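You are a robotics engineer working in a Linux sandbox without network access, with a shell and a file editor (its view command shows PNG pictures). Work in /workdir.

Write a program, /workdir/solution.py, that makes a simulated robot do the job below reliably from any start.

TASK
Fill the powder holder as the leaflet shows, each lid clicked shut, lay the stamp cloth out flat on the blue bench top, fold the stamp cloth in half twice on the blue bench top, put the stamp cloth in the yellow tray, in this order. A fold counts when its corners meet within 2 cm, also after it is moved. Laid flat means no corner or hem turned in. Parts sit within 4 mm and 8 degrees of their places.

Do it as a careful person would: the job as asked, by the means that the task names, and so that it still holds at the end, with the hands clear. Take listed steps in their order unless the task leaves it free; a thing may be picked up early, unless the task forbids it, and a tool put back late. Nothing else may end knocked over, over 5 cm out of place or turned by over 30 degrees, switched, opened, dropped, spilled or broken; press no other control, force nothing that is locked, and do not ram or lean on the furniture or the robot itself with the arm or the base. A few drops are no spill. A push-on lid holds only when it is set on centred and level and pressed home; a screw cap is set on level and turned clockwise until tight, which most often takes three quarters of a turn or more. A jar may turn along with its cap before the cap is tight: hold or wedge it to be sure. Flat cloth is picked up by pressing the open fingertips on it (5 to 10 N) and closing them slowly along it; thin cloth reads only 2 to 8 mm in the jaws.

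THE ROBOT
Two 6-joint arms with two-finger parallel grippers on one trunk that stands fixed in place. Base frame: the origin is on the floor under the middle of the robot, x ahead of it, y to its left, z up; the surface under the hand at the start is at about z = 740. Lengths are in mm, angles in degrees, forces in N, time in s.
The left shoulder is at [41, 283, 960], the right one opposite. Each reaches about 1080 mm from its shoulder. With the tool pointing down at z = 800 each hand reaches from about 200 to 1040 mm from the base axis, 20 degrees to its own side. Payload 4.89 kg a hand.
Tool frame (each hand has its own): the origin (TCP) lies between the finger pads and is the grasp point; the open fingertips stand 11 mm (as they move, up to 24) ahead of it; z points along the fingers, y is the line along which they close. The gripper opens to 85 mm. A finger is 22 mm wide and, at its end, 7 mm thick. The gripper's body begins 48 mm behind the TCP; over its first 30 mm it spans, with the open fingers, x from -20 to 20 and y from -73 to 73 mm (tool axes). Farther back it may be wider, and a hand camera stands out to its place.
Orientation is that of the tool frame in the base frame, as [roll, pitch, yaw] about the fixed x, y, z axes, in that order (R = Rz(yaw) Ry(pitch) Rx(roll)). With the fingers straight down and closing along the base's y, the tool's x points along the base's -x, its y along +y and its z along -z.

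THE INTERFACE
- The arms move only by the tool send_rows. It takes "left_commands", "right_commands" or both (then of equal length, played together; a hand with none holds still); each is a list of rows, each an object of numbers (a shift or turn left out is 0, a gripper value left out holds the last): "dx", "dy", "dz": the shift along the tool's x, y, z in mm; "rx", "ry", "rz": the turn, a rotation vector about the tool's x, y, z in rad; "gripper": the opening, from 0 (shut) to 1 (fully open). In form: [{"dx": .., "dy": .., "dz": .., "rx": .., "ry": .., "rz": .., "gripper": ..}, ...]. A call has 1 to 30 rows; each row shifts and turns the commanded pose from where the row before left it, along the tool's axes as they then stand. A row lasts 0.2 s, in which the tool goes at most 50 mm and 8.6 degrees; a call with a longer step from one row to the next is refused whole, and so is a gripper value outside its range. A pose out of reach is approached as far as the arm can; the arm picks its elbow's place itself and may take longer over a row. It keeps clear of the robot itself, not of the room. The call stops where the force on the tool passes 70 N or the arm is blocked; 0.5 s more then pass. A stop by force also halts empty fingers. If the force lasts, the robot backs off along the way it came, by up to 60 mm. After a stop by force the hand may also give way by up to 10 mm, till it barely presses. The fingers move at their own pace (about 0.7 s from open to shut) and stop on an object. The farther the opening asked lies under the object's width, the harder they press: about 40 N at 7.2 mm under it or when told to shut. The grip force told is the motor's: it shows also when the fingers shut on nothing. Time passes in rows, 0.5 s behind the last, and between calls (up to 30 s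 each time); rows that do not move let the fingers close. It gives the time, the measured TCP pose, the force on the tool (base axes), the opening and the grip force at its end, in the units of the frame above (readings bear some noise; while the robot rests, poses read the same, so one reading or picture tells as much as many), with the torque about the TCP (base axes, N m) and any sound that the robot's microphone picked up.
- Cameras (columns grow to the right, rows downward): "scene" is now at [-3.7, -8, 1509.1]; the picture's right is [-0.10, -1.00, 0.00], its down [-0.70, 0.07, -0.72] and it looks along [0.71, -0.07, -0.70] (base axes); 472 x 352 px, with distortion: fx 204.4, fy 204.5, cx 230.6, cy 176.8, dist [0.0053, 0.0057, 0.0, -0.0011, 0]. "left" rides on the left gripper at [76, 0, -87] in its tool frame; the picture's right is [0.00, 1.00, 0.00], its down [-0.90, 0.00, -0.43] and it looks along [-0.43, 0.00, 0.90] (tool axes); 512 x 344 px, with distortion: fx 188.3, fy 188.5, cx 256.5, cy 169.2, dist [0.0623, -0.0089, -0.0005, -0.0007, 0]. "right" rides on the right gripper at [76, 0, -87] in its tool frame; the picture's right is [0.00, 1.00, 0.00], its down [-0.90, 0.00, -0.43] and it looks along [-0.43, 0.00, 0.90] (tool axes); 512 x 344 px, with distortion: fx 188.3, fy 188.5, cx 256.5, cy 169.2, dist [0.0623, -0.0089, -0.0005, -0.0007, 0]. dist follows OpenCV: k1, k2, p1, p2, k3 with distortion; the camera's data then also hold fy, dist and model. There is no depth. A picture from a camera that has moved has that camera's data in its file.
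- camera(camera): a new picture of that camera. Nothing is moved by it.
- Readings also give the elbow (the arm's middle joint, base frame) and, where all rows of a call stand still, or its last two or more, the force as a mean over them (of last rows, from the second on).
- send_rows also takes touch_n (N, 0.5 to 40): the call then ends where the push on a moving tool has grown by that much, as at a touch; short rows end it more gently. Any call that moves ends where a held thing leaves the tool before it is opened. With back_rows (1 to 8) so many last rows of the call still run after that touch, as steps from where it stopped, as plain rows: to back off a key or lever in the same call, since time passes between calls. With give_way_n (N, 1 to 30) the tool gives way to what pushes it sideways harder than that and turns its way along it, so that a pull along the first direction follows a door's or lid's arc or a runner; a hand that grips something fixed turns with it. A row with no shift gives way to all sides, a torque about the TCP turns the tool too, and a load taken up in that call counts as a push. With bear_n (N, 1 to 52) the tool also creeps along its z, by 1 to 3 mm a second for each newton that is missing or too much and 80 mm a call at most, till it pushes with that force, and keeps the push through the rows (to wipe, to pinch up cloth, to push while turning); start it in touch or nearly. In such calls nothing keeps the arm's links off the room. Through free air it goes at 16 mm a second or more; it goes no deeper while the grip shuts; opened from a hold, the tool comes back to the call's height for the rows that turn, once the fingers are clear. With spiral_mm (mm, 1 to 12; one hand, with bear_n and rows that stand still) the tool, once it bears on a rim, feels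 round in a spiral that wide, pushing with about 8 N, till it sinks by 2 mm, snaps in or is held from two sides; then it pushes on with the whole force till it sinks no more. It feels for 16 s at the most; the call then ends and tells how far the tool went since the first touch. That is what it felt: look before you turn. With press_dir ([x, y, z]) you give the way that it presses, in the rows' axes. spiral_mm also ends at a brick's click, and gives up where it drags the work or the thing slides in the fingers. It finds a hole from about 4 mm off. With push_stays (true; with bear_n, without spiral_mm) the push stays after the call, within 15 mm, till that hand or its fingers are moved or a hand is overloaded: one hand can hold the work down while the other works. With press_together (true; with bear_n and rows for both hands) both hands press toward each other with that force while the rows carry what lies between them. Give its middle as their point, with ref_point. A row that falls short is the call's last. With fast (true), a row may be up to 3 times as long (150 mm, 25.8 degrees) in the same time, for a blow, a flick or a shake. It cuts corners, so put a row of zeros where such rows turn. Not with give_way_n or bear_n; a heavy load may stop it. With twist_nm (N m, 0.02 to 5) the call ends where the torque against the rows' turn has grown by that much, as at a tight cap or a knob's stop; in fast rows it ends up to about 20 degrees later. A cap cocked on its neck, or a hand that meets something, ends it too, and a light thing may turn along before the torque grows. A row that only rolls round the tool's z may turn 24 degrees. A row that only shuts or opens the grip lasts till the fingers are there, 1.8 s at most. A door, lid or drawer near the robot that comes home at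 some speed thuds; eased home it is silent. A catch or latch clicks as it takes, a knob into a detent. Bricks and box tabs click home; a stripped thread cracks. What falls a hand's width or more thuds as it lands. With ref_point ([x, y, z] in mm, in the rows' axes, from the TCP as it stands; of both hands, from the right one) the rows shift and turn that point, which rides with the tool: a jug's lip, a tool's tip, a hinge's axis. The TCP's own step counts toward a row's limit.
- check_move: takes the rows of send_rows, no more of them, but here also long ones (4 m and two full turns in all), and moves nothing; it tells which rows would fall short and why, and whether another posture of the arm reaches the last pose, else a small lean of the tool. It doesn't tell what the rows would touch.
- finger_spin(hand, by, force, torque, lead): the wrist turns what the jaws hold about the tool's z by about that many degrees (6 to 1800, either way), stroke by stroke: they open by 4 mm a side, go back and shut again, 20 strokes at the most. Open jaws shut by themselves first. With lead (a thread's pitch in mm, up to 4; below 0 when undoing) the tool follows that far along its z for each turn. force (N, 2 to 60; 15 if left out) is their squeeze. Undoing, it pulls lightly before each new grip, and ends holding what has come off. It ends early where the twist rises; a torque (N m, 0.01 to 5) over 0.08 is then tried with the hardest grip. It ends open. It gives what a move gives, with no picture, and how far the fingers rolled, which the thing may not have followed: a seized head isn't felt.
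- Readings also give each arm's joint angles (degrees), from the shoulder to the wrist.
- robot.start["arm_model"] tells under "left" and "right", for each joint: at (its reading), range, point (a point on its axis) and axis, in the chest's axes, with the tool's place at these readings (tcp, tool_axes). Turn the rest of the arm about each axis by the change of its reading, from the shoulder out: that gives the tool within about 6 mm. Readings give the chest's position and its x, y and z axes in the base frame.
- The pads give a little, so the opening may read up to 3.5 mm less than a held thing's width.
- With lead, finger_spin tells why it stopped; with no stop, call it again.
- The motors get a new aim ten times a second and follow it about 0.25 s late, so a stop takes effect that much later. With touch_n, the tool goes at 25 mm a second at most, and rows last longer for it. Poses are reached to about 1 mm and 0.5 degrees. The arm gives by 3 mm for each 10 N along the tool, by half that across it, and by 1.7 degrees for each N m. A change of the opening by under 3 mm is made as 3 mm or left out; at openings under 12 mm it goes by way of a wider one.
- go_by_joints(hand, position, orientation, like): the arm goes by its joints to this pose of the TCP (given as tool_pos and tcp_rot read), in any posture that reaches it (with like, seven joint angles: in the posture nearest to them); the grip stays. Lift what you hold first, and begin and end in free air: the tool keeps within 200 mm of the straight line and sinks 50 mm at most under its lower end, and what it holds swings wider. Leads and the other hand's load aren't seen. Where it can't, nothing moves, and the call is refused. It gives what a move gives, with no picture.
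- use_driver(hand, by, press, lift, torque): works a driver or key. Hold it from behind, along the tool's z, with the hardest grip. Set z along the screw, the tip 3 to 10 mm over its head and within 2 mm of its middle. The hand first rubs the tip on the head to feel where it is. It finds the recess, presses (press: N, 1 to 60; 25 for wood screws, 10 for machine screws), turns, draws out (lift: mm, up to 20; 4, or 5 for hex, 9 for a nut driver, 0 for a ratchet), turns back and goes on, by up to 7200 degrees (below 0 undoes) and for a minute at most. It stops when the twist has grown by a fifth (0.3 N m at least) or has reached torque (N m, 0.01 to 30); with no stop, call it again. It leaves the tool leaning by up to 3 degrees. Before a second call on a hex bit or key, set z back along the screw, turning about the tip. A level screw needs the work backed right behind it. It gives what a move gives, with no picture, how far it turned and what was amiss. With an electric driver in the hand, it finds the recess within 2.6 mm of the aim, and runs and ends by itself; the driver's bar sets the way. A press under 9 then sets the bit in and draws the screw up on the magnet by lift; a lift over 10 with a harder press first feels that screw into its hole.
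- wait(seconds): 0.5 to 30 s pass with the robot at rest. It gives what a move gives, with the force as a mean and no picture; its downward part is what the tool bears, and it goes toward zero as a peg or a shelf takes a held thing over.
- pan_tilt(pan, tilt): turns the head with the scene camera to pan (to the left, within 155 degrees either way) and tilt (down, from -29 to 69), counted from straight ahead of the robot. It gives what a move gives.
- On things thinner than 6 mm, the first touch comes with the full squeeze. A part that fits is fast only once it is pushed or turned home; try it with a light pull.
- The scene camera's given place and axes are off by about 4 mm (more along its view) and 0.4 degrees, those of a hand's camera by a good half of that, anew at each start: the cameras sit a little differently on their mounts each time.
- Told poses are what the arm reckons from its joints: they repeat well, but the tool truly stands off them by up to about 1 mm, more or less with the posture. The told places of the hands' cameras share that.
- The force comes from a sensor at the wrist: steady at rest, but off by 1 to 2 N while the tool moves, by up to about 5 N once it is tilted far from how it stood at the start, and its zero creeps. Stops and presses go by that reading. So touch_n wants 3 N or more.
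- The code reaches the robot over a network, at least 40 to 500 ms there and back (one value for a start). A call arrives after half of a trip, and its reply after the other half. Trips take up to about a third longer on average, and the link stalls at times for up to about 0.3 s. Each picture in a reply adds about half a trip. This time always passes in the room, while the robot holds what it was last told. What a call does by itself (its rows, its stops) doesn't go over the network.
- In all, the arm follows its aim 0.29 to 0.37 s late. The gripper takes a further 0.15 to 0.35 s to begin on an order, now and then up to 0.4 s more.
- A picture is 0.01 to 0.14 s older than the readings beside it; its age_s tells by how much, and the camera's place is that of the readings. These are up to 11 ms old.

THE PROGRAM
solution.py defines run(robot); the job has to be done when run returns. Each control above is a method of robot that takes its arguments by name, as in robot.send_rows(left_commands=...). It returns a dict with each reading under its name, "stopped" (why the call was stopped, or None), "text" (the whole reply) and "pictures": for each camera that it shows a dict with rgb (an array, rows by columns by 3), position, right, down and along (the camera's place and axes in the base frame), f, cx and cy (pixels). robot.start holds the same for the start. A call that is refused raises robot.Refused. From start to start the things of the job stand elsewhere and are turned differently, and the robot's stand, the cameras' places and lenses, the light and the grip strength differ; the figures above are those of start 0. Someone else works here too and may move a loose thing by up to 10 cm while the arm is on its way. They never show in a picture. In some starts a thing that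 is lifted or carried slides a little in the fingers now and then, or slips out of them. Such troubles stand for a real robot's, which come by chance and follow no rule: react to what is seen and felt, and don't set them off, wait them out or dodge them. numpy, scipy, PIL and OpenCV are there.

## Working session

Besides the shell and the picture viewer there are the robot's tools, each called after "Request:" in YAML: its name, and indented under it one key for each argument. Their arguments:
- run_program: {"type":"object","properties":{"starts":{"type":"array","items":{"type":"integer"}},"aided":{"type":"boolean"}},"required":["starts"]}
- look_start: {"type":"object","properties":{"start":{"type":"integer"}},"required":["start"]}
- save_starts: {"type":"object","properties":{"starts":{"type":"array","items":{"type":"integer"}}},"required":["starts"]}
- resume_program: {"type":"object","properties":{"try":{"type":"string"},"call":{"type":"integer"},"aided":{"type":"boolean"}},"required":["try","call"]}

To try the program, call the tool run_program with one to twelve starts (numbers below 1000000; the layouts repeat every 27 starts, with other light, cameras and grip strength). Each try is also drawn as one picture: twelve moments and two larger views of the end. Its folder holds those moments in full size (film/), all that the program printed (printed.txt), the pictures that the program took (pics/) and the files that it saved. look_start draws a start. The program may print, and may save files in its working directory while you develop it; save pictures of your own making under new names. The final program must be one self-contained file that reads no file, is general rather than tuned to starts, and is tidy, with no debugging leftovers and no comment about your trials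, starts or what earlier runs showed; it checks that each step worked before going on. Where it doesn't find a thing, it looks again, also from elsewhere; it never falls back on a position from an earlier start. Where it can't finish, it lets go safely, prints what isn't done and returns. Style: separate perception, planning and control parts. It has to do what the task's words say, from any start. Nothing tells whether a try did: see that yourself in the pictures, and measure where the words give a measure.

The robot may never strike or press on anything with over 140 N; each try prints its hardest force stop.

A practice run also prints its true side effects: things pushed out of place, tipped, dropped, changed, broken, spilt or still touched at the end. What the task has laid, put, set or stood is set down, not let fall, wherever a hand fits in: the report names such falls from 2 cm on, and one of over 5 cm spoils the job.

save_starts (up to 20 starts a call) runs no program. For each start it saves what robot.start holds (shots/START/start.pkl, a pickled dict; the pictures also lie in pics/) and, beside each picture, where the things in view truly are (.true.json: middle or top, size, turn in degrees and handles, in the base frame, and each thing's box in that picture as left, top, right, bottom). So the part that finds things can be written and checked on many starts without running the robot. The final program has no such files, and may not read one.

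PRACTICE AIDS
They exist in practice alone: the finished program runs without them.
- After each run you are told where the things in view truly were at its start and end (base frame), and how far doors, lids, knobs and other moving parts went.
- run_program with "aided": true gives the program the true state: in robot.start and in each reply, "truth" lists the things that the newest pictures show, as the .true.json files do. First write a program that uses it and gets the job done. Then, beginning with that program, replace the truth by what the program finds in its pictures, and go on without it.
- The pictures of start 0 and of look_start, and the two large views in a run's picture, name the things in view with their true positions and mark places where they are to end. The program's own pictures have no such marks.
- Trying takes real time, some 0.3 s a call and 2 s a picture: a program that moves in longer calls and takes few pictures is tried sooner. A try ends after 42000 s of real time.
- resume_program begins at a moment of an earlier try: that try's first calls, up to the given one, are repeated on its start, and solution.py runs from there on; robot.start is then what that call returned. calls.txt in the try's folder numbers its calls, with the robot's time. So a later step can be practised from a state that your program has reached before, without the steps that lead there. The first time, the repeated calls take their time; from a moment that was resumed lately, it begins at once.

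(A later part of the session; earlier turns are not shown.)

View /workdir/runs/032_start679/film.png

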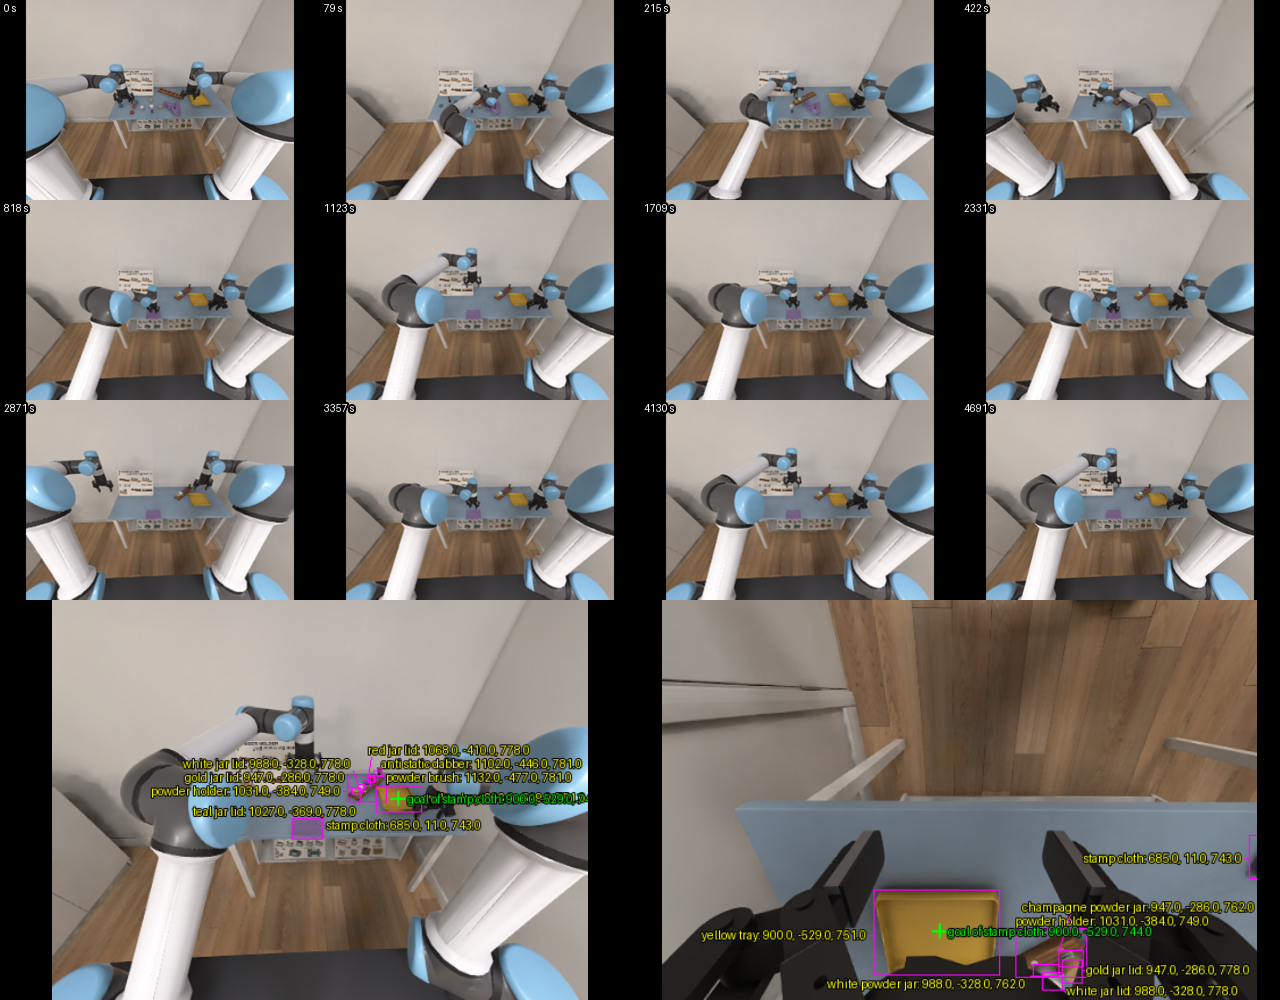

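View /workdir/runs/032_start683/film.png

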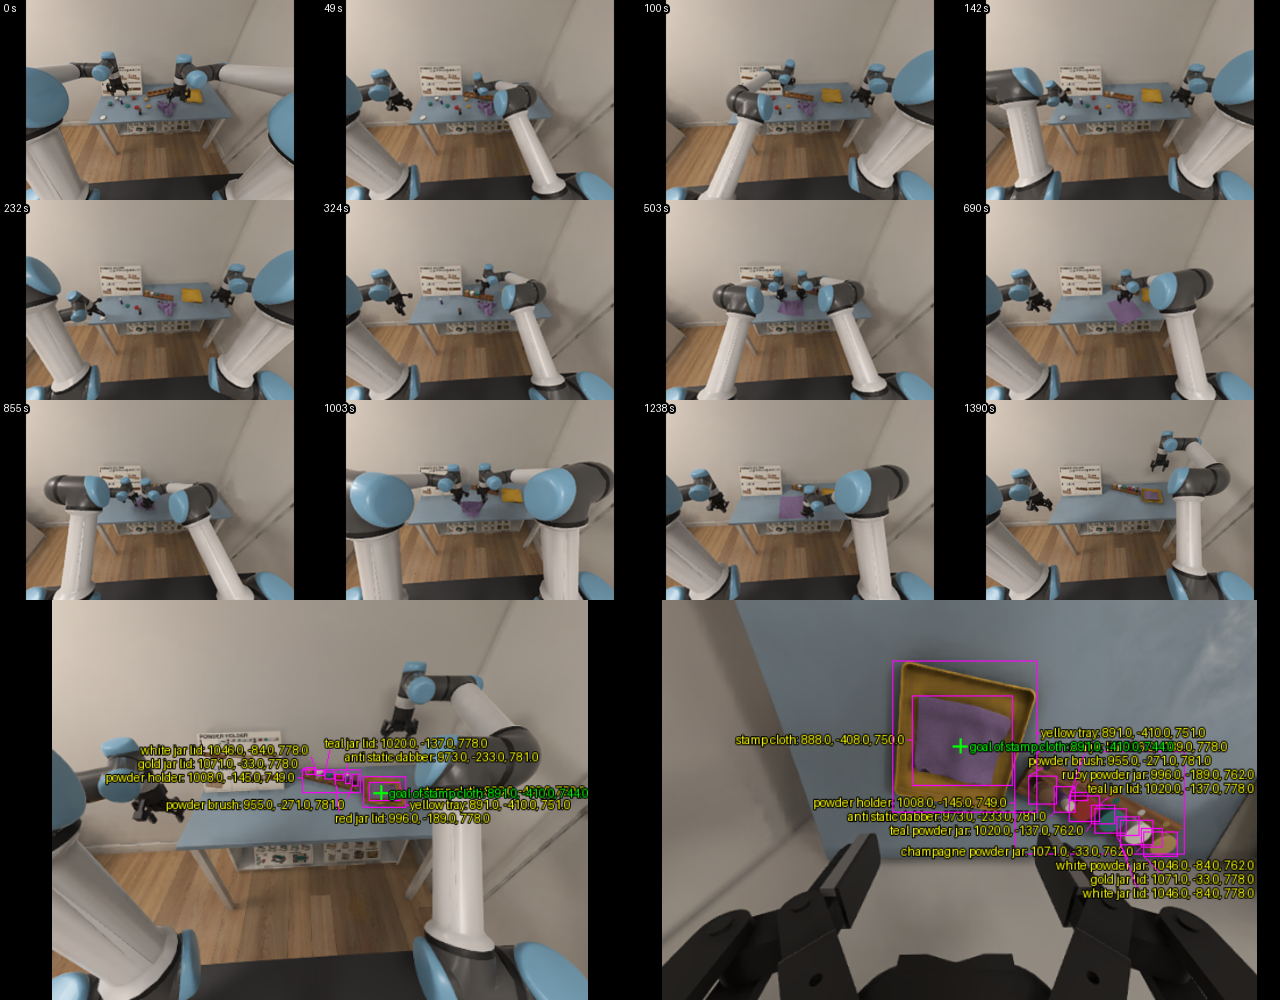

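```bash
cd /workdir && cat src/d2_parts_plan.py src/f_holder.py
```

```text
# ======================================================================================
# Planning: the holder and the parts. A hand reaches farther the more it leans.
# ======================================================================================

LEANS = np.array([0, -10, -20, -28, -35, -44, -52])
LEAN_COSTS = np.array([0.0, 0.02, 0.08, 0.2, 0.5, 2.4, 3.5, 30.0])  # the last stands for out of reach
RELAY_COST = 1.5
CROSSING = 260.0  # how far a hand works on the other hand's side
CAMERA = np.array([76.0, 0.0, -87.0])
SIGHT_Z = 850.0
YAWS = np.arange(0, 360, 7.5)
CLOTH_LINE = 10.0  # the y at which the cloth is best worked
CLOTH_ROOM = (350.0, 250.0)  # how far that work extends behind the front edge, and to either side

Carry = collections.namedtuple('Carry', 'cost hand pick place')
Slide = collections.namedtuple('Slide', 'hand opening width poses goal')


def grip_pose(point, width, yaw, lean):
    """The pose that grips the upright line through `point`, with the fingertips down to its height."""
    lean = np.asarray(lean, float)
    aside = 11.0 * np.clip(lean / 40, -0.85, 0.85)
    rise = (11.0 - np.abs(aside)) * np.sin(np.radians(np.abs(lean)))
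    local = np.stack(np.broadcast_arrays(aside, 0.0, tip_ahead(width)), -1)
    return pose_with(local, point + UP * rise[..., None], yaw, lean)


def seated_pose(world, part, carry):
    return grip_pose(world.seat(part) + UP * part.hold, part.width, *carry.place[3:5])


def sight_pose(pose, target, z, widest=35.0):
    """The pose, turned like the given one and at height z, whose camera looks down on the target past the fingers."""
    pose = np.asarray(pose, float)
    axes, way = axes_of(pose), heading(np.clip(-pose[..., 4:5], 4, widest))
    ray = axes[..., 2] * way[..., 0] - axes[..., 0] * way[..., 1]
    on_ray = target - axes @ CAMERA
    return np.concatenate([on_ray + ray * (z - on_ray[..., 2:]) / ray[..., 2:], pose[..., 3:]], -1)


def hole_sight(world, part, carry, rise):
    """The lowest free pose near a part's hole from which the camera sees the dots past the held part."""
    hand, pose, hole, load = carry.hand, carry.place, part.hole, load_balls(part, carry.pick)
    target = at_height(world.holder.at(DOTS[[hole, hole + (1 if hole < 3 else -1)]].mean(0)), HOLDER_Z)
    widest = 4 + 10 * np.sin(np.radians(pose[3] - world.holder.turn)) ** 2
    for z in np.arange(826 + rise, 900, 6):
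        sight = drawn_in(hand, sight_pose(pose, target, z, widest))
        way = traced([sight, shifted(pose, dz=z - pose[2])])
        if clearance(hand, way, part.width, world.blocks(part) + world.contents(), load).min() > 6:
            break
    return sight


def lean_needed(hand, points):
    """The number of the least lean with which the hand can work at each point."""
    yaws = bearing(points - [60.0, 420.0 * SIDE[hand]])[..., None] + 180 - 22 * SIDE[hand]
    poses = grip_pose(at_height(points, 775.0)[..., None, :], 42, yaws, LEANS)
    good = within_reach(hand, poses, 8) & (points[..., 1:] * SIDE[hand] > -CROSSING)
    return np.argmax(np.concatenate([good, np.ones_like(yaws, bool)], -1), -1)


def grip_options(hand, part, foot, lean, gape, blocks):
    """The poses in which the hand can hold a part that stands at `foot`, with their costs."""
    poses = unwound(hand, grip_pose(foot + UP * part.hold, part.width, YAWS, lean))
    stretch, roll = arm_posture(hand, poses)[:2]
    good = within_reach(hand, poses, 4) & within_reach(hand, sight_pose(poses, foot + UP * part.height, SIGHT_Z), 1)
    good &= within_reach(hand, shifted(poses, dz=60), 1) & (foot[1] * SIDE[hand] > -CROSSING - 10)
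    if not good.any():
        return poses[good], stretch[good]
    room = clearance(hand, poses, part.width + gape, blocks)
    costs = 0.04 * np.maximum(10 - room, 0) + 0.004 * np.maximum(stretch - 780, 0) + 0.0004 * np.abs(roll)
    return poses[good & (room > 1)], costs[good & (room > 1)]


def plan_carry(part, start, end, blocks, hands=HANDS):
    """The best way for one of the hands to take a part from one foothold to another; None if there is none."""
    plans = []
    for hand, (lean, lean_cost) in itertools.product(hands, zip(LEANS, LEAN_COSTS)):
        picks, pick_costs = grip_options(hand, part, start, lean, 12, blocks)
        places, place_costs = grip_options(hand, part, end, lean, 5, blocks)
        if len(picks) and len(places):
            turns = np.abs(arm_posture(hand, picks)[1][:, None] - arm_posture(hand, places)[1])
            costs = lean_cost + pick_costs[:, None] + place_costs + 0.002 * turns + 0.1 * (hand == 'right')
            i, j = np.unravel_index(costs.argmin(), costs.shape)
            plans.append(Carry(costs[i, j], hand, picks[i], places[j]))
    return min(plans, key=lambda plan: plan.cost, default=None)


def plan_relay(world, part, limit):
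    """A carry to a free spot from which the part goes on to its place at under that cost, and the spot; or None."""
    blocks = world.blocks(part)
    start, seat = at_height(world.loose[part], BENCH_Z), world.seat(part)
    spots = plan_grid(world.bench[0] + 45, world.bench[1], 20.0).reshape(-1, 2)
    room = world.room(blocks)(spots).min(1) - part.width / 2
    spots, room = spots[room > 14], room[room > 14]
    leans = {hand: LEAN_COSTS[lean_needed(hand, spots)] for hand in HANDS}
    costs = sum(np.min([np.maximum(leans[h], LEAN_COSTS[lean_needed(h, end[:2])]) for h in HANDS], 0)
                for end in (start, seat)) - 0.01 * np.minimum(room, 50) + 0.001 * np.linalg.norm(spots - start[:2], axis=1)
    for spot in at_height(spots[np.argsort(costs)[:60:3]], BENCH_Z):
        onward = plan_carry(part, spot, seat, blocks)
        first = onward and onward.cost < limit and plan_carry(part, start, spot, blocks)
        if first:
            return first, spot
    return None


def load_balls(part, pose):
    """Balls round the foot of a part that is held in such a pose, in the tool's frame."""
    grip = grip_pose(UP * part.hold, part.width, *pose[3:5])
    ring = at_height(heading(np.arange(0, 360, 45)) * part.width / 2, 0.0)
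    return [(*point, 5.0) for point in (ring - grip[:3]) @ axes_of(grip)]


def filling_cost(world):
    """A function that tells, for places of the holder, how laborious it is to put the loose parts in there."""
    low = world.bench[0] - 200
    leans = {hand: LEAN_COSTS[lean_needed(hand, plan_grid(low, world.bench[1] + 200, 6.0))] for hand in HANDS}

    def cost_at(points):
        cells = np.rint((points - low) / 6.0).astype(int)
        return np.array([leans[hand][cells[..., 0], cells[..., 1]] + 0.1 * (hand == 'right') for hand in HANDS])

    def cost(centres, turns):
        total = 0.0
        for part, place in world.loose.items():
            pick, put = cost_at(place[None]), cost_at(centres + turned(HOLES[part.hole], turns))
            total = total + np.minimum(np.maximum(pick, put).min(0), RELAY_COST + pick.min(0) + put.min(0))
        return total

    return cost


def parking_cost(world):
    """A function that tells, for places of the holder, how much it is in the way of the cloth."""
    def cost(centres, turns):
        rim = centres[:, None] + turned(HOLDER_RIM[::4], turns[:, None])
        inside = np.minimum(world.front + CLOTH_ROOM[0] - rim[..., 0], CLOTH_ROOM[1] - np.abs(rim[..., 1] - CLOTH_LINE))
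        return 0.02 * inside.max(1).clip(0)

    return cost


def holder_grips(world):
    """Ways to hold the holder where it stands: by a wall between two empty holes, or across."""
    holder, used = world.holder, {part.hole for part in world.placed}
    walls = [((HOLES[k] + HOLES[k + 1]) / 2, 749, 90, 44, 14) for k in range(3) if not used & {k, k + 1}]
    across = [((u, 0), 744, 0, OPEN, 74) for u in range(-140, 141, 20)]
    grips = []
    for hand, (local, z, turn, opening, width) in itertools.product(HANDS, walls + across):
        point = at_height(holder.at(local), z)
        flips, leans = (a.ravel() for a in np.meshgrid((0, 180), np.append(LEANS, -LEANS[1:5])))
        poses = unwound(hand, grip_pose(point, width, holder.turn + turn + flips, leans))
        good = within_reach(hand, poses, 3) & within_reach(hand, shifted(poses, dz=75))
        good &= clearance(hand, poses, opening, world.surroundings() + world.contents()) > 3
        costs = 0.0001 * (leans ** 2 + np.abs(poses[:, 3])) + 0.001 * abs(local[0]) + 0.1 * (turn == 0)
        grips += [(cost, hand, opening, width, pose) for cost, pose in zip(costs[good], poses[good])]
    return sorted(grips, key=lambda grip: grip[0])


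def plan_slide(world, cost_of, least_gain):
    """The slide of the holder that lowers a cost most; None if none lowers it by the least gain."""
    holder, others = world.holder, world.surroundings()
    room = world.room(others)
    now = np.append(holder.centre, holder.turn)
    spots = plan_grid(world.bench[0] + 50, world.bench[1] - 50, 12.0).reshape(-1, 2)
    goals = np.array([[*spot, holder.turn + turn] for spot in spots for turn in range(-104, 105, 8)])
    costs = cost_of(goals[:, :2], goals[:, 2]) + np.abs(goals - now) @ [0.0005, 0.0005, 0.002]
    order = np.argsort(costs)
    goals = goals[order[costs[order] < cost_of(now[None, :2], now[None, 2])[0] - least_gain]]

    def gap(places):
        return room(places[:, None, :2] + turned(HOLDER_RIM, places[:, None, 2])).min(1)

    def on_way(moves, shares):
        """Where the holder is after these shares of moves, each given as a goal and how the way there is bent."""
        return now + (moves[..., :3] - now) * np.asarray(shares)[..., None] ** moves[..., 3:] ** [1, -1, 0]

    def along(pose, moves, shares):
        places = on_way(moves, shares)
        turns = places[..., 2] - now[2]
        return np.concatenate([at_height(places[..., :2] + turned(pose[:2] - now[:2], turns), pose[2]),
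                               pose[3:] + turns[..., None] * [1, 0, 0]], -1)

    least = np.minimum(7, gap(now[None])[0] - 3)
    moves = np.array([[*goal, bend] for goal in goals[(gap(goals) > 10).all(1)] for bend in (1, 2.2, 0.45)]).reshape(-1, 4)
    shares = np.linspace(0, 1, 30) ** 1.5
    for share in shares[1:-1]:
        moves = moves[(gap(on_way(moves, share)) > least).all(1)]
    grips = holder_grips(world)
    for chunk in np.array_split(moves, len(moves) // 100 + 1) if grips else ():
        reach = np.array([within_reach(hand, along(pose, chunk[:, None], shares[5::4]), 3).all(1)
                          for _, hand, _, _, pose in grips])
        for k, g in np.argwhere(reach.T):
            _, hand, opening, width, pose = grips[g]
            poses = along(pose, chunk[k], shares[np.r_[0, 1:30:2]])
            if (np.ptp(arm_posture(hand, poses)[1]) < 180 and within_reach(hand, shifted(poses[-1], dz=60))
                    and clearance(hand, poses, opening, others).min() > 3):
                return Slide(hand, opening, width, poses, Block(chunk[k], HOLDER_Z, HOLDER_HALF, chunk[k, 2]))
    return None


def look_poses(hand, target, z, blocks):
    """Free poses at height z that look down on the target, the most upright for each of several turns."""
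    yaws, leans = np.meshgrid(YAWS, [0, -12, -24, -35, -46], indexing='ij')
    poses = unwound(hand, sight_pose(pose_with(np.zeros(3), target, yaws, leans), target, z))
    good = within_reach(hand, poses, 2) & (clearance(hand, poses, OPEN, blocks) > 12)
    poses = np.array([row[fits.argmax()] for row, fits in zip(poses, good) if fits.any()]).reshape(-1, 6)
    return poses[np.argsort(poses[:, 3])]


# ======================================================================================
# Control: looking round, and filling the holder.
# ======================================================================================

SURVEYS = (  # poses of the left hand, which the right hand mirrors
    ((700, 400, 1030, 0, 0), (690, 140, 1030, 0, 0), (800, 140, 1030, 0, 15)),
    ((820, 330, 1000, 0, 15), (760, 160, 960, 0, 10), (720, 270, 980, 0, 0), (740, 520, 1000, 0, 5)))


def survey(body, world, needed):
    """Looks over the bench, again from elsewhere if a needed thing does not show; gives the things not found."""
    for stations in SURVEYS:
        views = []
        for x, y, z, yaw, lean in stations:
            body.travel({hand: [x, y * SIDE[hand], z, yaw, lean, 0] for hand in HANDS}, world.blocks(), OPEN)
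            views += [body.look(hand) for hand in HANDS]
        missing = world.update(views)
        if not set(needed) & set(missing):
            break
    return missing


class HolderWork:
    """Puts the parts into the holder, and the holder out of the cloth's way."""

    def __init__(self, body, world):
        self.body, self.world = body, world
        self.calibrations = dict.fromkeys(HANDS, 0)
        self.tries = collections.Counter()

    def rise(self, part):
        """How much higher the camera stands for a part, so that each new try has a new view."""
        return 16.0 * ((self.tries[part] - 1) % 3)

    def calibrate(self, hand):
        """Finds how the hand's camera sits, once the hand can look at the holder from all round."""
        body, world = self.body, self.world
        if hand in body.mount or self.calibrations[hand] == 2:
            return
        dots = at_height(world.holder.at(DOTS[1:5]), HOLDER_Z)
        target = dots[arm_posture(hand, pose_with(np.zeros(3), dots, 0))[0].argmin()]
        low, high = (look_poses(hand, target, z, world.blocks()) for z in (SIGHT_Z, SIGHT_Z + 75))
        if not len(high) or not len(low) or np.ptp(low[:, 3]) < 140:
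            return
        yaws = np.linspace(max(low[0, 3], low[-1, 3] - 270), low[-1, 3], 4)
        views = []
        for poses, yaw in list(zip((low, high, high, low), yaws))[::1 if body.pose(hand)[3] < yaws.mean() else -1]:
            body.go_alone(hand, poses[np.abs(poses[:, 3] - yaw).argmin()], world.blocks(), OPEN)
            views.append(body.look(hand))
        self.calibrations[hand] += 1
        mount = fit_mount(views, world.holder)
        if mount is None:
            raise Trouble('the holder is not where it was')
        body.mount[hand] = mount

    def sight_holder(self, hand, near):
        """Finds the holder's exact place in a new picture; tells whether it shows where it was."""
        holder = fit_holder(self.body.look(hand), self.world.holder, near[:2])
        self.world.holder = holder or self.world.holder
        return holder is not None

    def look_at_holder(self, hand, near):
        """Sights the holder near a pose, from a second place too if need be."""
        body, world = self.body, self.world
        dots = at_height(world.holder.at(DOTS), HOLDER_Z)
        order = np.argsort(np.linalg.norm(dots - near[:3], axis=1) + [200, 0, 0, 0, 0, 200])
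        stations = (look_poses(hand, dots[k], SIGHT_Z + rise, world.blocks()) for k, rise in zip(order, (20, 50) * 3))
        for poses in itertools.islice(filter(len, stations), 3):
            body.go_alone(hand, poses[np.linalg.norm((poses - near)[:, 3:], axis=1).argmin()], world.blocks(), OPEN)
            if self.sight_holder(hand, near):
                return
        raise Trouble('the holder is not where it was')

    def close_on(self, hand, pose, opening, width, depth):
        """Lowers the open fingers by `depth` round a thing of that width, and grips it."""
        body = self.body
        body.travel({hand: shifted(pose, dz=depth + 25)}, self.world.blocks(), opening, pose[2] + depth + 25)
        body.go({hand: shifted(pose, dz=depth + 4)})
        if not body.go({hand: pose}, touch_n=5) and body.pose(hand)[2] > pose[2] + 2:
            raise Trouble('something is in the way of the fingers')
        body.grip([hand], 0)
        if not width - 8 < body.width(hand) < width + 8:
            raise Trouble('the fingers missed')

    def release(self, hand, opening, rise):
        self.body.grip([hand], opening)
        self.body.go({hand: [shifted(self.body.pose(hand), dz=z) for z in (8, 24, rise)]})

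    def slide(self, cost_of, least_gain):
        """Slides the holder to where the cost is lower; tells whether it stays because that is not worth it."""
        body, world = self.body, self.world
        slide = plan_slide(world, cost_of, least_gain)
        if slide is None:
            return True
        hand, before = slide.hand, world.holder
        self.calibrate(hand)
        self.look_at_holder(hand, slide.poses[0])
        first = slide.poses[0].copy()
        first[:2] = world.holder.at(turned(first[:2] - before.centre, -before.turn))
        first[3] += world.holder.turn - before.turn
        self.close_on(hand, first, slide.opening, slide.width, 14)
        arrived = body.go({hand: slide.poses[1:]}, step=14, swing=4)
        world.holder = slide.goal
        self.release(hand, slide.opening, 60)
        if not arrived:
            raise Trouble('the holder does not slide')
        self.look_at_holder(hand, body.pose(hand))
        return False

    def pick(self, part, carry, end):
        """Sights a part, picks it up for a carry to `end`, and gives that carry as it then is."""
        body, world, hand = self.body, self.world, carry.hand
        self.calibrate(hand)
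        top = at_height(world.loose[part], BENCH_Z + part.height)
        body.go_alone(hand, drawn_in(hand, sight_pose(carry.pick, top, SIGHT_Z + self.rise(part))),
                      world.blocks(), OPEN, SIGHT_Z)
        view = body.look(hand)
        for near, place in world.loose.items():
            if np.linalg.norm(place - top[:2]) < 120:
                found = fit_disc(view, near.colour, near.disc, place, BENCH_Z + near.height, 16)
                if found is None and near == part:
                    raise Trouble(f'the {part.name} is not where it was')
                world.loose[near] = place if found is None else found
        carry = plan_carry(part, at_height(world.loose[part], BENCH_Z), end, world.blocks(part), [hand])
        if carry is None:
            raise Trouble(f'there is no room round the {part.name}')
        self.close_on(hand, carry.pick, part.width + 13, part.width, part.height - part.hold)
        return carry

    def bring(self, part, carry, goal):
        """Carries the held part to a pose, no higher than it has to."""
        hand, load = carry.hand, load_balls(part, carry.pick)
        blocks = self.world.blocks(part) + self.world.contents()
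        self.body.go({hand: [shifted(self.body.pose(hand), dz=z) for z in (4, 10)]})
        self.body.travel({hand: goal}, blocks, None, carry.pick[2] + 14, load)

    def set_down(self, part, carry, pose):
        self.bring(part, carry, shifted(pose, dz=14))
        self.body.go({carry.hand: shifted(pose, dz=-3)}, touch_n=4)
        self.release(carry.hand, part.width + 12, part.height + 15)

    def insert(self, part, carry):
        """Takes the held part to its hole, or a lid to its jar, and feels it home."""
        body, world, hand = self.body, self.world, carry.hand
        self.bring(part, carry, hole_sight(world, part, carry, self.rise(part)))
        if not self.sight_holder(hand, world.seat(part)):
            raise Trouble('the holder is not where it was')
        pose = seated_pose(world, part, carry)
        entry = 8 if part in LIDS else HOLDER_Z - part.seat
        if not body.go({hand: [np.maximum(pose, [-np.inf, -np.inf, body.pose(hand)[2], *[-np.inf] * 3]),
                               shifted(pose, dz=entry + 14), shifted(pose, dz=entry + 5)]}, step=20):
            raise Trouble(f'the {part.name} was stopped on its way')
        body.heard = ''
        body.go({hand: shifted(pose, dz=-3)}, touch_n=4)
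        for options in ({}, {'spiral_mm': 5}, {'spiral_mm': 8}, None):
            if body.pose(hand)[2] < pose[2] + 4 or 'snap' in body.heard:
                return
            if options is not None:
                body.bear_down(hand, 10, **options)
        raise Trouble(f'the {part.name} does not go in')

    def put_in(self, part, carry):
        body, world, hand = self.body, self.world, carry.hand
        carry = self.pick(part, carry, world.seat(part))
        try:
            self.insert(part, carry)
        except Trouble:
            if body.width(hand) > part.width - 8:
                self.set_down(part, carry, carry.pick)
            raise
        world.holder.centre += (body.pose(hand) - seated_pose(world, part, carry))[:2]
        self.release(hand, part.width + 6, part.height + 15)
        del world.loose[part]
        world.placed.append(part)
        top = world.seat(part) + UP * part.height
        body.travel({hand: drawn_in(hand, sight_pose(carry.place, top, top[2] + 100, 20))}, world.blocks(), OPEN, SIGHT_Z)
        if not shows_at(body.look(hand), part, world.seat(part)):
            world.placed.remove(part)
            raise Trouble(f'the {part.name} is not in its place')
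        if part in LIDS:
            world.unshut += [part] * ('snap' not in body.heard)
            self.press_shut(part, hand, carry.place)

    def press_shut(self, lid, hand, like):
        """Presses a seated lid home with the shut fingers, turned like the given pose; harder until it has clicked."""
        body, world = self.body, self.world
        pose = pose_with([11.0 * np.sign(round(like[4])), 0, tip_ahead(0)], world.seat(lid) + UP * lid.height, *like[3:5])
        body.go_alone(hand, shifted(pose, dz=30), world.blocks(), 0, SIGHT_Z)
        body.heard = ''
        body.go({hand: shifted(pose, dz=-4)}, touch_n=5)
        for force in (32, 42, 52):
            body.bear_down(hand, force)
            if lid in world.unshut and 'snap' in body.heard:
                world.unshut.remove(lid)
            if lid not in world.unshut:
                break
        body.go({hand: shifted(pose, dz=30)})
        if lid in world.unshut:
            raise Trouble(f'the {lid.name} does not click shut')

    def shut_again(self, lid):
        carry = plan_carry(lid, self.world.seat(lid), self.world.seat(lid), self.world.blocks(lid))
        if carry is None:
            raise Trouble(f'the {lid.name} is out of reach')
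        self.look_at_holder(carry.hand, carry.place)
        self.press_shut(lid, carry.hand, carry.place)

    def advance(self, part):
        """Puts a part in its place, or else nearer to it; tells whether it is in place for good."""
        world = self.world
        self.tries[part] += 1
        if part in world.unshut:
            self.shut_again(part)
            return True
        carry = plan_carry(part, at_height(world.loose[part], BENCH_Z), world.seat(part), world.blocks(part))
        cost = carry.cost if carry else np.inf
        relay = plan_relay(world, part, cost - RELAY_COST) if cost > LEAN_COSTS[5] else None
        if relay:
            carry, spot = relay
            carry = self.pick(part, carry, spot)
            self.set_down(part, carry, carry.place)
            world.loose[part] = spot[:2]
        elif carry:
            self.put_in(part, carry)
        elif self.slide(filling_cost(world), 0.1):
            raise Trouble(f'the {part.name} is out of reach')
        return part in world.placed
```

```bash
cd /workdir && cat src/c3_world.py src/d1_space.py; cat tmp/rep.py; head -c 600 runs/032_start679/printed.txt; ls runs/032_start679; sed -n 1,12p runs/032_start679/calls.txt
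```

```text
# ======================================================================================
# Perception: all that is known of the bench.
# ======================================================================================

THINGS = ['holder', 'tray', 'cloth'] + [part.name for part in PARTS]


class World:
    """Where things stand: `loose` holds the parts on the bench, `placed` those in the holder,
    and `unshut` the lids among these that have not yet clicked."""

    def __init__(self):
        self.bench = self.grid = self.front = self.holder = self.tray = self.heap = None
        self.leaflet, self.loose, self.placed, self.unshut = [], {}, [], []

    def update(self, views):
        """Takes in a survey of the bench; gives the names of the things that it does not show."""
        if self.bench is None:
            self.bench = find_bench(views)
            if self.bench is None:
                return THINGS
            self.grid = plan_grid(self.bench[0] + 10, self.bench[1] - 10, GRID_STEP)
            self.front = self.bench[0, 0] + EDGE_ROUNDING
        self.leaflet = find_leaflet(views, self.grid) or self.leaflet
        self.tray = find_tray(views, self.grid) or self.tray
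        self.heap = find_heap(views, self.grid)
        holder = find_holder(views, self.grid, self.placed)
        self.holder = holder or self.holder
        wanted = [part for part in PARTS if part not in self.placed]
        self.loose = find_parts(views, self.grid, wanted, [b for b in (holder, self.tray, *self.leaflet[:1]) if b])
        things = {'holder': holder, 'tray': self.tray, 'cloth': self.heap}
        return [name for name in things if things[name] is None] + [p.name for p in wanted if p not in self.loose]

    def seat(self, part):
        """The middle of the part's foot when it is in its place."""
        return at_height(self.holder.at(HOLES[part.hole]), part.seat)

    def surroundings(self, without=None):
        """All that stands on the bench but the holder."""
        parts = [Block(place, BENCH_Z + part.height, radius=part.width / 2 + 1)
                 for part, place in self.loose.items() if part != without]
        return parts + self.leaflet + [block for block in (self.tray, self.heap) if block]

    def contents(self, without=None):
        """The parts in the holder, but for those that share a hole with the part `without`."""
        return [Block(self.seat(part), part.seat + part.height + 1, radius=max(part.width / 2, part.disc + 1))
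                for part in self.placed if without is None or part.hole != without.hole]

    def blocks(self, without=None):
        return self.surroundings(without) + self.contents(without) + [self.holder] * bool(self.holder)

    def room(self, blocks):
        """A function that gives, for points, their distances from these blocks and from the bench's edges."""
        gaps = np.min([block.gap(self.grid) for block in blocks], 0)

        def room_at(points):
            cells = np.rint((points - self.grid[0, 0]) / GRID_STEP).astype(int).clip(0, np.array(gaps.shape) - 1)
            edges = np.minimum(points - self.bench[0], self.bench[1] - points).min(-1) - 10
            return np.stack([gaps[cells[..., 0], cells[..., 1]], edges], -1)

        return room_at


# ======================================================================================
# Planning: free space and routes.
# ======================================================================================

PARKED = {hand: np.array([570.0, 490.0 * SIDE[hand], 930.0]) for hand in HANDS}
TRAVEL_Z = 860.0


def hand_balls(hand, poses, opening, load=()):
    """Balls that cover the fingers, palm, camera, wrist and load at these poses: their centres and radii."""
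    tip, half = tip_ahead(opening), opening / 2
    right_half = [(x, half + 3.5, tip - 4, 4.5) for x in (-7, 0, 7)] + [(x, half + 5, tip - 16, 6) for x in (-6, 6)]
    right_half += [(0, half + 9, tip - 32, 12), (0, half + 14, tip - 50, 16), (0, 40 + half / 3, -60, 21),
                   (0, 22, -68, 22), (76, 32, -94, 21)]
    balls = np.array(right_half + [(x, -y, z, r) for x, y, z, r in right_half] + [
        (76, 0, -94, 21), (46, 0, -112, 22), (0, 0, -112, 42), (0, 0, -158, 43), (0, 0, -200, 50), (0, 0, -242, 58),
        *load])
    poses = np.asarray(poses, float)
    centres = poses[..., None, :3] + balls[:, :3] @ np.swapaxes(axes_of(poses), -1, -2)
    return np.concatenate([centres, arm_posture(hand, poses)[3][..., None, :]], -2), np.append(balls[:, 3], 60)


def clearance(hand, poses, opening, blocks, load=()):
    """How near the hand comes to the blocks, or its body to the bench, at each pose."""
    centres, radii = hand_balls(hand, poses, opening, load)
    distance = np.where(radii > 10, centres[..., 2] - BENCH_Z, np.inf)
    for block in blocks:
        distance = np.minimum(distance, block.distance(centres))
    return (distance - radii).min(-1)


def hands_apart(left, right, opening=OPEN):
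    """How near the two hands come to each other at each pair of poses."""
    (a, a_radii), (b, b_radii) = hand_balls('left', left, opening), hand_balls('right', right, opening)
    distance = np.linalg.norm(a[..., :, None, :] - b[..., None, :, :], axis=-1)
    return (distance - a_radii[:, None] - b_radii).min((-1, -2))


def traced(poses, count=10):
    """Evenly spaced poses along each leg of a path."""
    return np.concatenate([np.linspace(a, b, count) for a, b in zip(poses, poses[1:])])


def drawn_in(hand, pose):
    """The pose, moved toward the shoulder as far as it takes for the arm to stretch there."""
    poses = pose + np.append(unit([60.0, 420.0 * SIDE[hand]] - pose[:2]), np.zeros(4)) * np.arange(0, 90, 3)[:, None]
    return poses[(arm_posture(hand, poses)[0] < 809).argmax()]


def route(hand, start, goal, opening, blocks, height, load=()):
    """Six poses that lead from start to goal, as low as the height and the blocks allow; None if none are found."""
    goal = unwound(hand, goal)
    wanted = min(8.0, clearance(hand, goal, opening, blocks, load) - 1)
    for z in height + np.arange(0, 130, 14):
        up, over = (drawn_in(hand, shifted(pose, dz=max(z - pose[2], 0))) for pose in (start, goal))
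        inward = np.append(unit(PARKED[hand][:2] * [0.1, 0.9] - (up + over)[:2] / 2), np.zeros(4))
        for pull, shares in itertools.product((0, 60, 130, 220, 330), ((0.33, 0.67), (0, 1), (0, 0), (1, 1))):
            vias = up + (over - up) * np.array([[0.33] * 3 + [shares[0]] * 3, [0.67] * 3 + [shares[1]] * 3]) + inward * pull
            poses = traced([up, *vias, over], 18)
            if within_reach(hand, poses, -3).all() and clearance(hand, poses, opening, blocks, load).min() > wanted:
                return np.array([start, up, *vias, over, goal])
    return None
"""replay cloth looks of an unaided run: rep.py RUN START"""
import sys, glob, json, os, re
import numpy as np, cv2
from PIL import Image
G = {}; exec(open('/workdir/tmp/solution_026.py').read(), G); globals().update({k: v for k, v in G.items() if not k.startswith('__')})
run, start = sys.argv[1:3]
d = f'/workdir/runs/{run}_start{start}'
calls = [l.split() for l in open(d + '/calls.txt') if l[0].isdigit()]
clock = {int(c[0]): float(c[1]) for c in calls}
files = sorted(glob.glob(d + '/pics/*.png'), key=lambda f: int(os.path.basename(f).split('_')[0]))
os.makedirs(f'/workdir/tmp/rep/{start}', exist_ok=True)
cast = {}; last = 0; ns = [int(os.path.basename(f).split('_')[0]) for f in files]
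for f, n in zip(files, ns):
    hand = os.path.basename(f).split('_')[1][:-4]
    if hand == 'scene' or n == 0: continue
    j = json.load(open(f[:-4] + '.json')); j['rgb'] = np.array(Image.open(f).convert('RGB'))
    if hand not in cast: cast[hand] = View(j).cast
    p = np.array(j['position'])
    if abs(p[2] - 1127) > 4: continue
    v = View(j, cast[hand])
    c = Cloth.seen_in(v, np.array([750, p[1]]), 742)
    if c is None: print(n, 'none'); continue
    s = 'FLAT' if c.is_flat() else 'F1' if c.is_folded(1) else 'F2' if c.is_folded(2) else ''
    print(n, f'+{n - last} t{clock.get(n, 0):.0f} {c.spread:.3f}', c.sides.round().astype(int).tolist(), 'g', c.gaps.round().astype(int).tolist(), 'c', c.centre.round().astype(int).tolist(), 'x0', int(c.outline[:, 0].min()), ('l%d' % c.ledge()) if c.spread < 0.56 and c.gaps.max() < 15 else '', s)
    last = n
    g = plan_grid(c.centre - 190, c.centre + 190, 1.0)
    img = v.sample(v.rgb, at_height(g, 742))[::-1, ::-1].clip(0, 255).astype(np.uint8).copy()
    cv2.putText(img, str(n), (4, 24), 0, 0.9, (255, 255, 0), 2)
    Image.fromarray(img).save(f'/workdir/tmp/rep/{start}/{n:04d}.png')
Looking again, as the fingers missed.
Looking again, as the dabber is not where it was.
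Looking again, as the dabber is not where it was.
Looking again, as the tray is out of reach.
Looking again, as the tray is out of reach.
Looking again, as the tray is out of reach.
Looking again, as the tray is out of reach.
Looking again, as the tray is out of reach.
Looking again, as the tray is out of reach.
Looking again, as the tray is out of reach.
Looking again, as the tray is out of reach.
Looking again, as the tray is out of reach.
Looking again, as the tray is out of reach.
Looking again, as the calls.txt
film
film.png
pics
printed.txt
solution.py
1 2.3 s send_rows
2 2.3 s camera
3 2.4 s camera
4 4.7 s send_rows
5 4.8 s camera
6 4.9 s camera
7 6.6 s send_rows
8 6.6 s camera
9 6.7 s camera
10 18.6 s send_rows
11 18.6 s camera
12 20.3 s send_rows
```

```bash
cd /workdir && cat src/a_geometry.py; sed -n 1,75p dev/sim.py | cut -c1-220; ls shots | tr '\n' ' '
```

```text
"""Fills the powder holder, then lays the stamp cloth flat, folds it twice and puts it in the tray.

The file runs from geometry over perception and planning to control. Lengths are in mm and angles in
degrees, in the robot's base frame unless said otherwise.
"""
import collections
import contextlib
import itertools

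import cv2
import numpy as np
from scipy import ndimage, optimize
from scipy.spatial.transform import Rotation

# ======================================================================================
# Geometry. A pose is [x, y, z, yaw, lean, cant]: at zero angles the fingers point down
# and close along y, with the camera on the robot's side; a negative lean swings the
# fingertips toward the camera's side.
# ======================================================================================

HANDS = ('left', 'right')
SIDE = {'left': 1.0, 'right': -1.0}
UP = np.array([0.0, 0.0, 1.0])
FINGERS_DOWN = np.diag([-1.0, 1.0, -1.0])
OPEN = 85.0


def unit(v):
    return np.asarray(v, float) / max(np.linalg.norm(v), 1e-9)


def wrap(degrees):
    return (degrees + 180.0) % 360.0 - 180.0


def heading(degrees):
    a = np.radians(degrees)
    return np.stack([np.cos(a), np.sin(a)], -1)


def bearing(v):
    v = np.asarray(v)
    return np.degrees(np.arctan2(v[..., 1], v[..., 0]))


def left_of(v):
    return np.stack([-v[..., 1], v[..., 0]], -1)


def turned(v, degrees):
    way = heading(degrees)
    return np.asarray(v) * way[..., :1] + left_of(np.asarray(v)) * way[..., 1:]


def at_height(xy, z):
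    xy = np.asarray(xy, float)[..., :2]
    return np.concatenate([xy, np.broadcast_to(np.asarray(z, float)[..., None], xy.shape[:-1] + (1,))], -1)


def axes_of(pose):
    """The tool's axes (as columns) for one pose or an array of poses."""
    angles = np.asarray(pose, float)[..., 3:] * [1, -1, 1]
    rotation = Rotation.from_euler('ZYX', angles.reshape(-1, 3), degrees=True).as_matrix()
    return (rotation @ FINGERS_DOWN).reshape(angles.shape[:-1] + (3, 3))


def pose_from(position, axes):
    angles = Rotation.from_matrix(axes @ FINGERS_DOWN).as_euler('ZYX', degrees=True)
    return np.concatenate([position, angles * [1, -1, 1]])


def pose_with(local, world, yaw, lean=0.0, cant=0.0):
    """The pose that brings the tool's point `local` to the point `world`."""
    angles = np.stack(np.broadcast_arrays(yaw, lean, cant), -1).astype(float)
    axes = axes_of(np.concatenate([np.zeros_like(angles), angles], -1))
    position = world - (axes @ np.asarray(local, float)[..., None])[..., 0]
    return np.concatenate(np.broadcast_arrays(position, angles), -1)


def tip_pose(tip, pitch, yaw, lean=0.0, turn=0.0):
    """The pose with the shut fingertips at `tip`, pitched ahead from (yaw, lean), then turned about the vertical."""
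    axes = axes_of([0, 0, 0, turn, pitch, 0]) @ FINGERS_DOWN @ axes_of([0, 0, 0, yaw, lean, 0])
    return pose_from(np.asarray(tip, float) - tip_ahead(0) * axes[:, 2], axes)


def shifted(pose, dx=0.0, dy=0.0, dz=0.0):
    return np.asarray(pose, float) + [dx, dy, dz, 0, 0, 0]


def tip_ahead(opening):
    """How far the fingertips stand ahead of the TCP."""
    return float(np.interp(opening, [0, 15, 30, 45, 60, 72, 85], [23.9, 24.1, 23.2, 21.6, 18.6, 15.3, 10.7]))


def arm_posture(hand, pose):
    """Stretch of the arm (mm), roll of its last joint, bearing of its plane, and its two wrist points."""
    pose = np.asarray(pose, float)
    axes = axes_of(pose)
    shoulder = np.array([60.0, 420.0 * SIDE[hand], 960.0])
    outer = pose[..., :3] - 242.0 * axes[..., 2]
    span = outer - shoulder
    aside = np.arcsin(np.minimum(1.0, 134.0 / np.hypot(span[..., 0], span[..., 1])))
    plane = bearing(span) + SIDE[hand] * np.degrees(aside)
    link = np.cross(axes[..., 2], at_height(heading(plane + 90), 0.0))
    link /= np.linalg.norm(link, axis=-1, keepdims=True)
    inner = outer - 100.0 * link
    ahead = ((inner - shoulder)[..., :2] * heading(plane)).sum(-1)
    roll = np.degrees(np.arctan2((np.cross(link, axes[..., 0]) * axes[..., 2]).sum(-1),
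                                 -(link * axes[..., 0]).sum(-1)))
    return np.hypot(ahead, inner[..., 2] - shoulder[2]), roll, plane, inner, outer


def unwound(hand, pose):
    """The same pose, its yaw counted so that going between two such poses keeps the roll in range."""
    pose = np.array(pose, float)
    _, roll, plane, _, _ = arm_posture(hand, pose)
    pose[..., 3] = roll + plane + wrap(pose[..., 3] - roll - plane)
    return pose


def wrist_bend(hand, pose):
    """The reading of the first wrist joint, which grows as the fingers point ahead close to the robot."""
    stretch, _, plane, inner, outer = arm_posture(hand, pose)
    chord = np.arccos(np.clip((inner[..., 2] - 960.0) / stretch, -1, 1))
    forearm = chord + np.arccos(np.clip((stretch ** 2 + 392.0 ** 2 - 425.0 ** 2) / (2 * 392.0 * stretch), -1, 1))
    link = outer - inner
    return np.degrees(forearm + np.arctan2(link[..., 2], (link[..., :2] * heading(plane)).sum(-1)))


def within_reach(hand, pose, spare=0.0):
    stretch, roll, _, _, _ = arm_posture(hand, pose)
    return (stretch < 808.0 - spare) & (np.abs(roll) < 170.0 - spare / 3) & (wrist_bend(hand, pose) < 265.0)


class Block:
    """Something that stands on the bench: an upright box with rounded corners."""

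    def __init__(self, centre, top, half=(0.0, 0.0), turn=0.0, radius=0.0):
        self.centre, self.top, self.turn, self.radius = np.array(centre[:2], float), top, turn, radius
        self.half = np.array(half, float)

    def at(self, local):
        """Where points given along and across the box lie."""
        return self.centre + turned(np.asarray(local, float), self.turn)

    def gap(self, points):
        """Distance from the outline, seen from above."""
        beyond = np.abs(turned(np.asarray(points)[..., :2] - self.centre, -self.turn)) - self.half
        return np.linalg.norm(np.maximum(beyond, 0), axis=-1) + np.minimum(beyond.max(-1), 0) - self.radius

    def distance(self, points):
        return np.hypot(np.maximum(self.gap(points), 0), np.maximum(points[..., 2] - self.top, 0))


class Heap(Block):
    """A block with the convex outline of some points."""

    def __init__(self, points, top):
        super().__init__(points.mean(0), top)
        hull = cv2.approxPolyDP(cv2.convexHull(np.float32(points)), 3.0, True)[:, 0]
        outward = heading(bearing(np.roll(hull, -1, 0) - hull) - 90)
        self.outward = outward * np.sign(outward[0] @ (hull[0] - self.centre))
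        self.limits = (self.outward * hull).sum(1)

    def gap(self, points):
        return (np.asarray(points)[..., :2] @ self.outward.T - self.limits).max(-1)
"""toy simulator for dry runs: python3 dev/sim.py START [tail]"""
import sys, os, json, pickle, numpy as np, cv2, time
from scipy.spatial.transform import Rotation as Ro
st=int(sys.argv[1]); os.makedirs(f'/tmp/mock/start{st}',exist_ok=True); os.chdir(f'/tmp/mock/start{st}'); open('log.txt','w')
G={}; exec(compile(open('/workdir/solution.py').read(),'/workdir/solution.py','exec'),G); globals().update({k:v for k,v in G.items() if not k.startswith('__')})
T=json.load(open('/workdir/tmp/layouts.json'))[str(st%27)]; rng=np.random.default_rng(st)
NAME={p:(p.name.replace(' jar',' powder jar').replace(' lid',' jar lid').replace('dabber','anti static dabber').replace('brush','powder brush')) for p in PARTS}
B=np.array(T['blue bench top']['top'][:2]); F=B[0]-269
def rgb(r,b,l): return 120*np.exp(np.array([r,0,b])-(r+b)/3+l)*[.8,1,1.1]
C=dict(blue=rgb(0,0,0),white=rgb(.14,-.12,.38),gold=rgb(.3,-.51,0),teal=rgb(-.6,-.11,-.4),red=rgb(1.1,-.14,-.5),violet=rgb(.42,.4,-.27),black=rgb(.14,-.1,-1),brown=rgb(.38,-.32,-.45),wood=rgb(.48,-.53,-.3),yellow=rgb(.36
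C.update(paper=C['white'],slate=C['black']); K=np.array([[188.3,0,256.5],[0,188.3,169.2],[0,0,1]]); DIST=[.0623,-.0089,-.0005,-.0007,0]
uv=np.stack(np.meshgrid(np.arange(512.),np.arange(344.)),-1).reshape(-1,1,2); RAY=np.c_[cv2.undistortPoints(uv,K,np.array(DIST))[:,0],np.ones(len(uv))].astype(np.float32)
class R:
    Refused=RuntimeError
    def __init__(s):
        s.s=dict(clock=0.,stopped=None,text=''); s.n=0; s.pics=0; s.held={}; s.mount={h:rng.normal(size=6)*[1.7,1.7,3.5,.15,.15,.15] for h in HANDS}
        for h,p in (('left',[588.8,209.5,1007.6]),('right',[614.8,-329.2,1059.6])): s.s.update({h+'_tool_pos':p,h+'_tcp_rot':[180,0,180],h+'_width':85.,h+'_contact_force':[0,0,0],h+'_grip_force':0})
        s.start=s.s; t=T['powder holder']; s.H=Block(t['centre'],758,HOLDER_HALF,t['yaw']); s.P={p:at_height(T[NAME[p]]['centre'],740.) for p in PARTS}
        t=T.get('yellow tray',dict(centre=B+[-60,-380],yaw=0)); s.Y=Block(t['centre'],762,(100,105),t['yaw']); t=T.get('powder leaflet'); s.L=np.array(t['centre'][:2]) if t else B+[170,370]
        t=T['stamp cloth']; q=np.array(t['corners'])[:,:2]; s.Q=cv2.convexHull(np.float32(np.vstack([q,np.array(t['centre'][:2])+heading(np.arange(0,360,60))*[85,80]])))[:,0]; s.warned=set()
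    def warn(s,*a):
        if (s.n,a[0]) not in s.warned: s.warned.add((s.n,a[0])); print('call',s.n,*a,[f.name for f in __import__('traceback').extract_stack() if 'solution' in f.filename and f.name not in('g','send','go','run','persist',
    def wait(s,seconds): return s.s
    def frame(s,h): return np.array(s.s[h+'_tool_pos']),Ro.from_euler('xyz',s.s[h+'_tcp_rot'],degrees=True).as_matrix()
    def support(s,p,f):
        d=np.linalg.norm(f[:2]-s.H.at(HOLES[p.hole]))
        return (p.seat+2*(p in LIDS) if d<1 else 778.5 if p in LIDS else 758) if s.H.gap(f)<0 else 740,d
    def put(s,h,p,M):
        s.s[h+'_tool_pos']=p.tolist(); s.s[h+'_tcp_rot']=Ro.from_matrix(M).as_euler('xyz',degrees=True).tolist()
        if h in s.held:
            o,l,u=s.held[h]
            if o=='H':
                old=s.H; s.H=Block(p+M@l,758,HOLDER_HALF,float(bearing(M@u)))
                for q,f in s.P.items():
                    if f[2]>742: f[:2]=s.H.at(turned(f[:2]-old.centre,-old.turn))
            else: s.P[o]=p+M@l
    def grip(s,h,w,p,M):
        if h in s.held:
            if w>s.s[h+'_width']:
                o=s.held.pop(h)[0]
                if o!='H':
                    z=s.support(o,s.P[o])[0]
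                    if s.P[o][2]-z>3: s.warn('dropped',o.name,s.P[o][2]-z)
                    s.P[o][2]=min(z,s.P[o][2]+1)
                s.s[h+'_width']=w
            return
        tip=p+M[:,2]*21
        if w<1 and s.s[h+'_width']>20:
            for o,f in s.P.items():
                if np.linalg.norm(tip[:2]-f[:2])<14 and tip[2]<f[2]+o.height and s.s[h+'_width']<80:
                    l=(f-p)@M; l[1]=0; s.held[h]=(o,l,0); s.s[h+'_width']=o.width-.5; return
            if s.H.gap(tip)<0 and tip[2]<760:
                s.held[h]=('H',(at_height(s.H.centre,0)-p)@M,at_height(heading(s.H.turn),0)@M); s.s[h+'_width']=74 if s.s[h+'_width']>80 else 14; return
            if Heap(s.Q,0).gap(tip)<12 and tip[2]<756: s.s[h+'_width']=1.2*s.layers; return
        s.s[h+'_width']=w
    layers=1
    def send_rows(s,left_commands=None,right_commands=None,**o):
        s.s=dict(s.s,stopped=None,text='',heard=None); s.n+=1; tr={}; k=3 if o.get('fast') else 1
        if left_commands and right_commands: assert len(left_commands)==len(right_commands)
        for h,rows in (('left',left_commands),('right',right_commands)):
            if not rows: continue
            assert len(rows)<=30; p,M=s.frame(h)
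            for r in rows:
                d=np.array([r.get(x,0) for x in('dx','dy','dz')]); w=np.array([r.get(x,0) for x in('rx','ry','rz')])
                assert np.linalg.norm(d)<=50*k and np.degrees(np.linalg.norm(w))<=8.6*k,(d,w)
                r0=arm_posture(h,pose_from(p,M))[1]; p=p+M@d; M=M@Ro.from_rotvec(w).as_matrix(); s.put(h,p,M)
                if 'touch_n' in o: s.s['clock']+=max(0,np.linalg.norm(d)/25-.2)
                if 'gripper' in r: assert 0<=r['gripper']<=1; s.grip(h,85*r['gripper'],p,M)
                q=pose_from(p,M); a=arm_posture(h,q); held=s.held.get(h,[None])[0]
                if a[0]>814 or abs(a[1])>174 or abs(a[1]-r0)>100 or wrist_bend(h,q)>272: s.warn(h+' out of reach',q.round(),np.round(a[:2]))
                bl=[Block(f,f[2]+x.height,radius=x.width/2) for x,f in s.P.items() if x!=held and np.linalg.norm(f[:2]-(p+M[:,2]*21)[:2])>14]+[s.Y]*int(s.Y.gap(p)>0)
                if p[0]>F-15 and clearance(h,q,s.s[h+'_width'],bl)<-1.5: s.warn(h+' hits',q.round(),clearance(h,q,s.s[h+'_width'],bl).round(1))
                if hands_apart(*[pose_from(*s.frame(x)) for x in HANDS],30)<0 and not(left_commands and right_commands): s.warn('hands touch')
                tr.setdefault(h,[]).append(q)
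                if held not in(None,'H'):
0 1 10 11 12 13 14 15 16 17 18 19 2 20 21 22 23 24 25 26 27 28 29 3 4 5 6 7 8 9 
```

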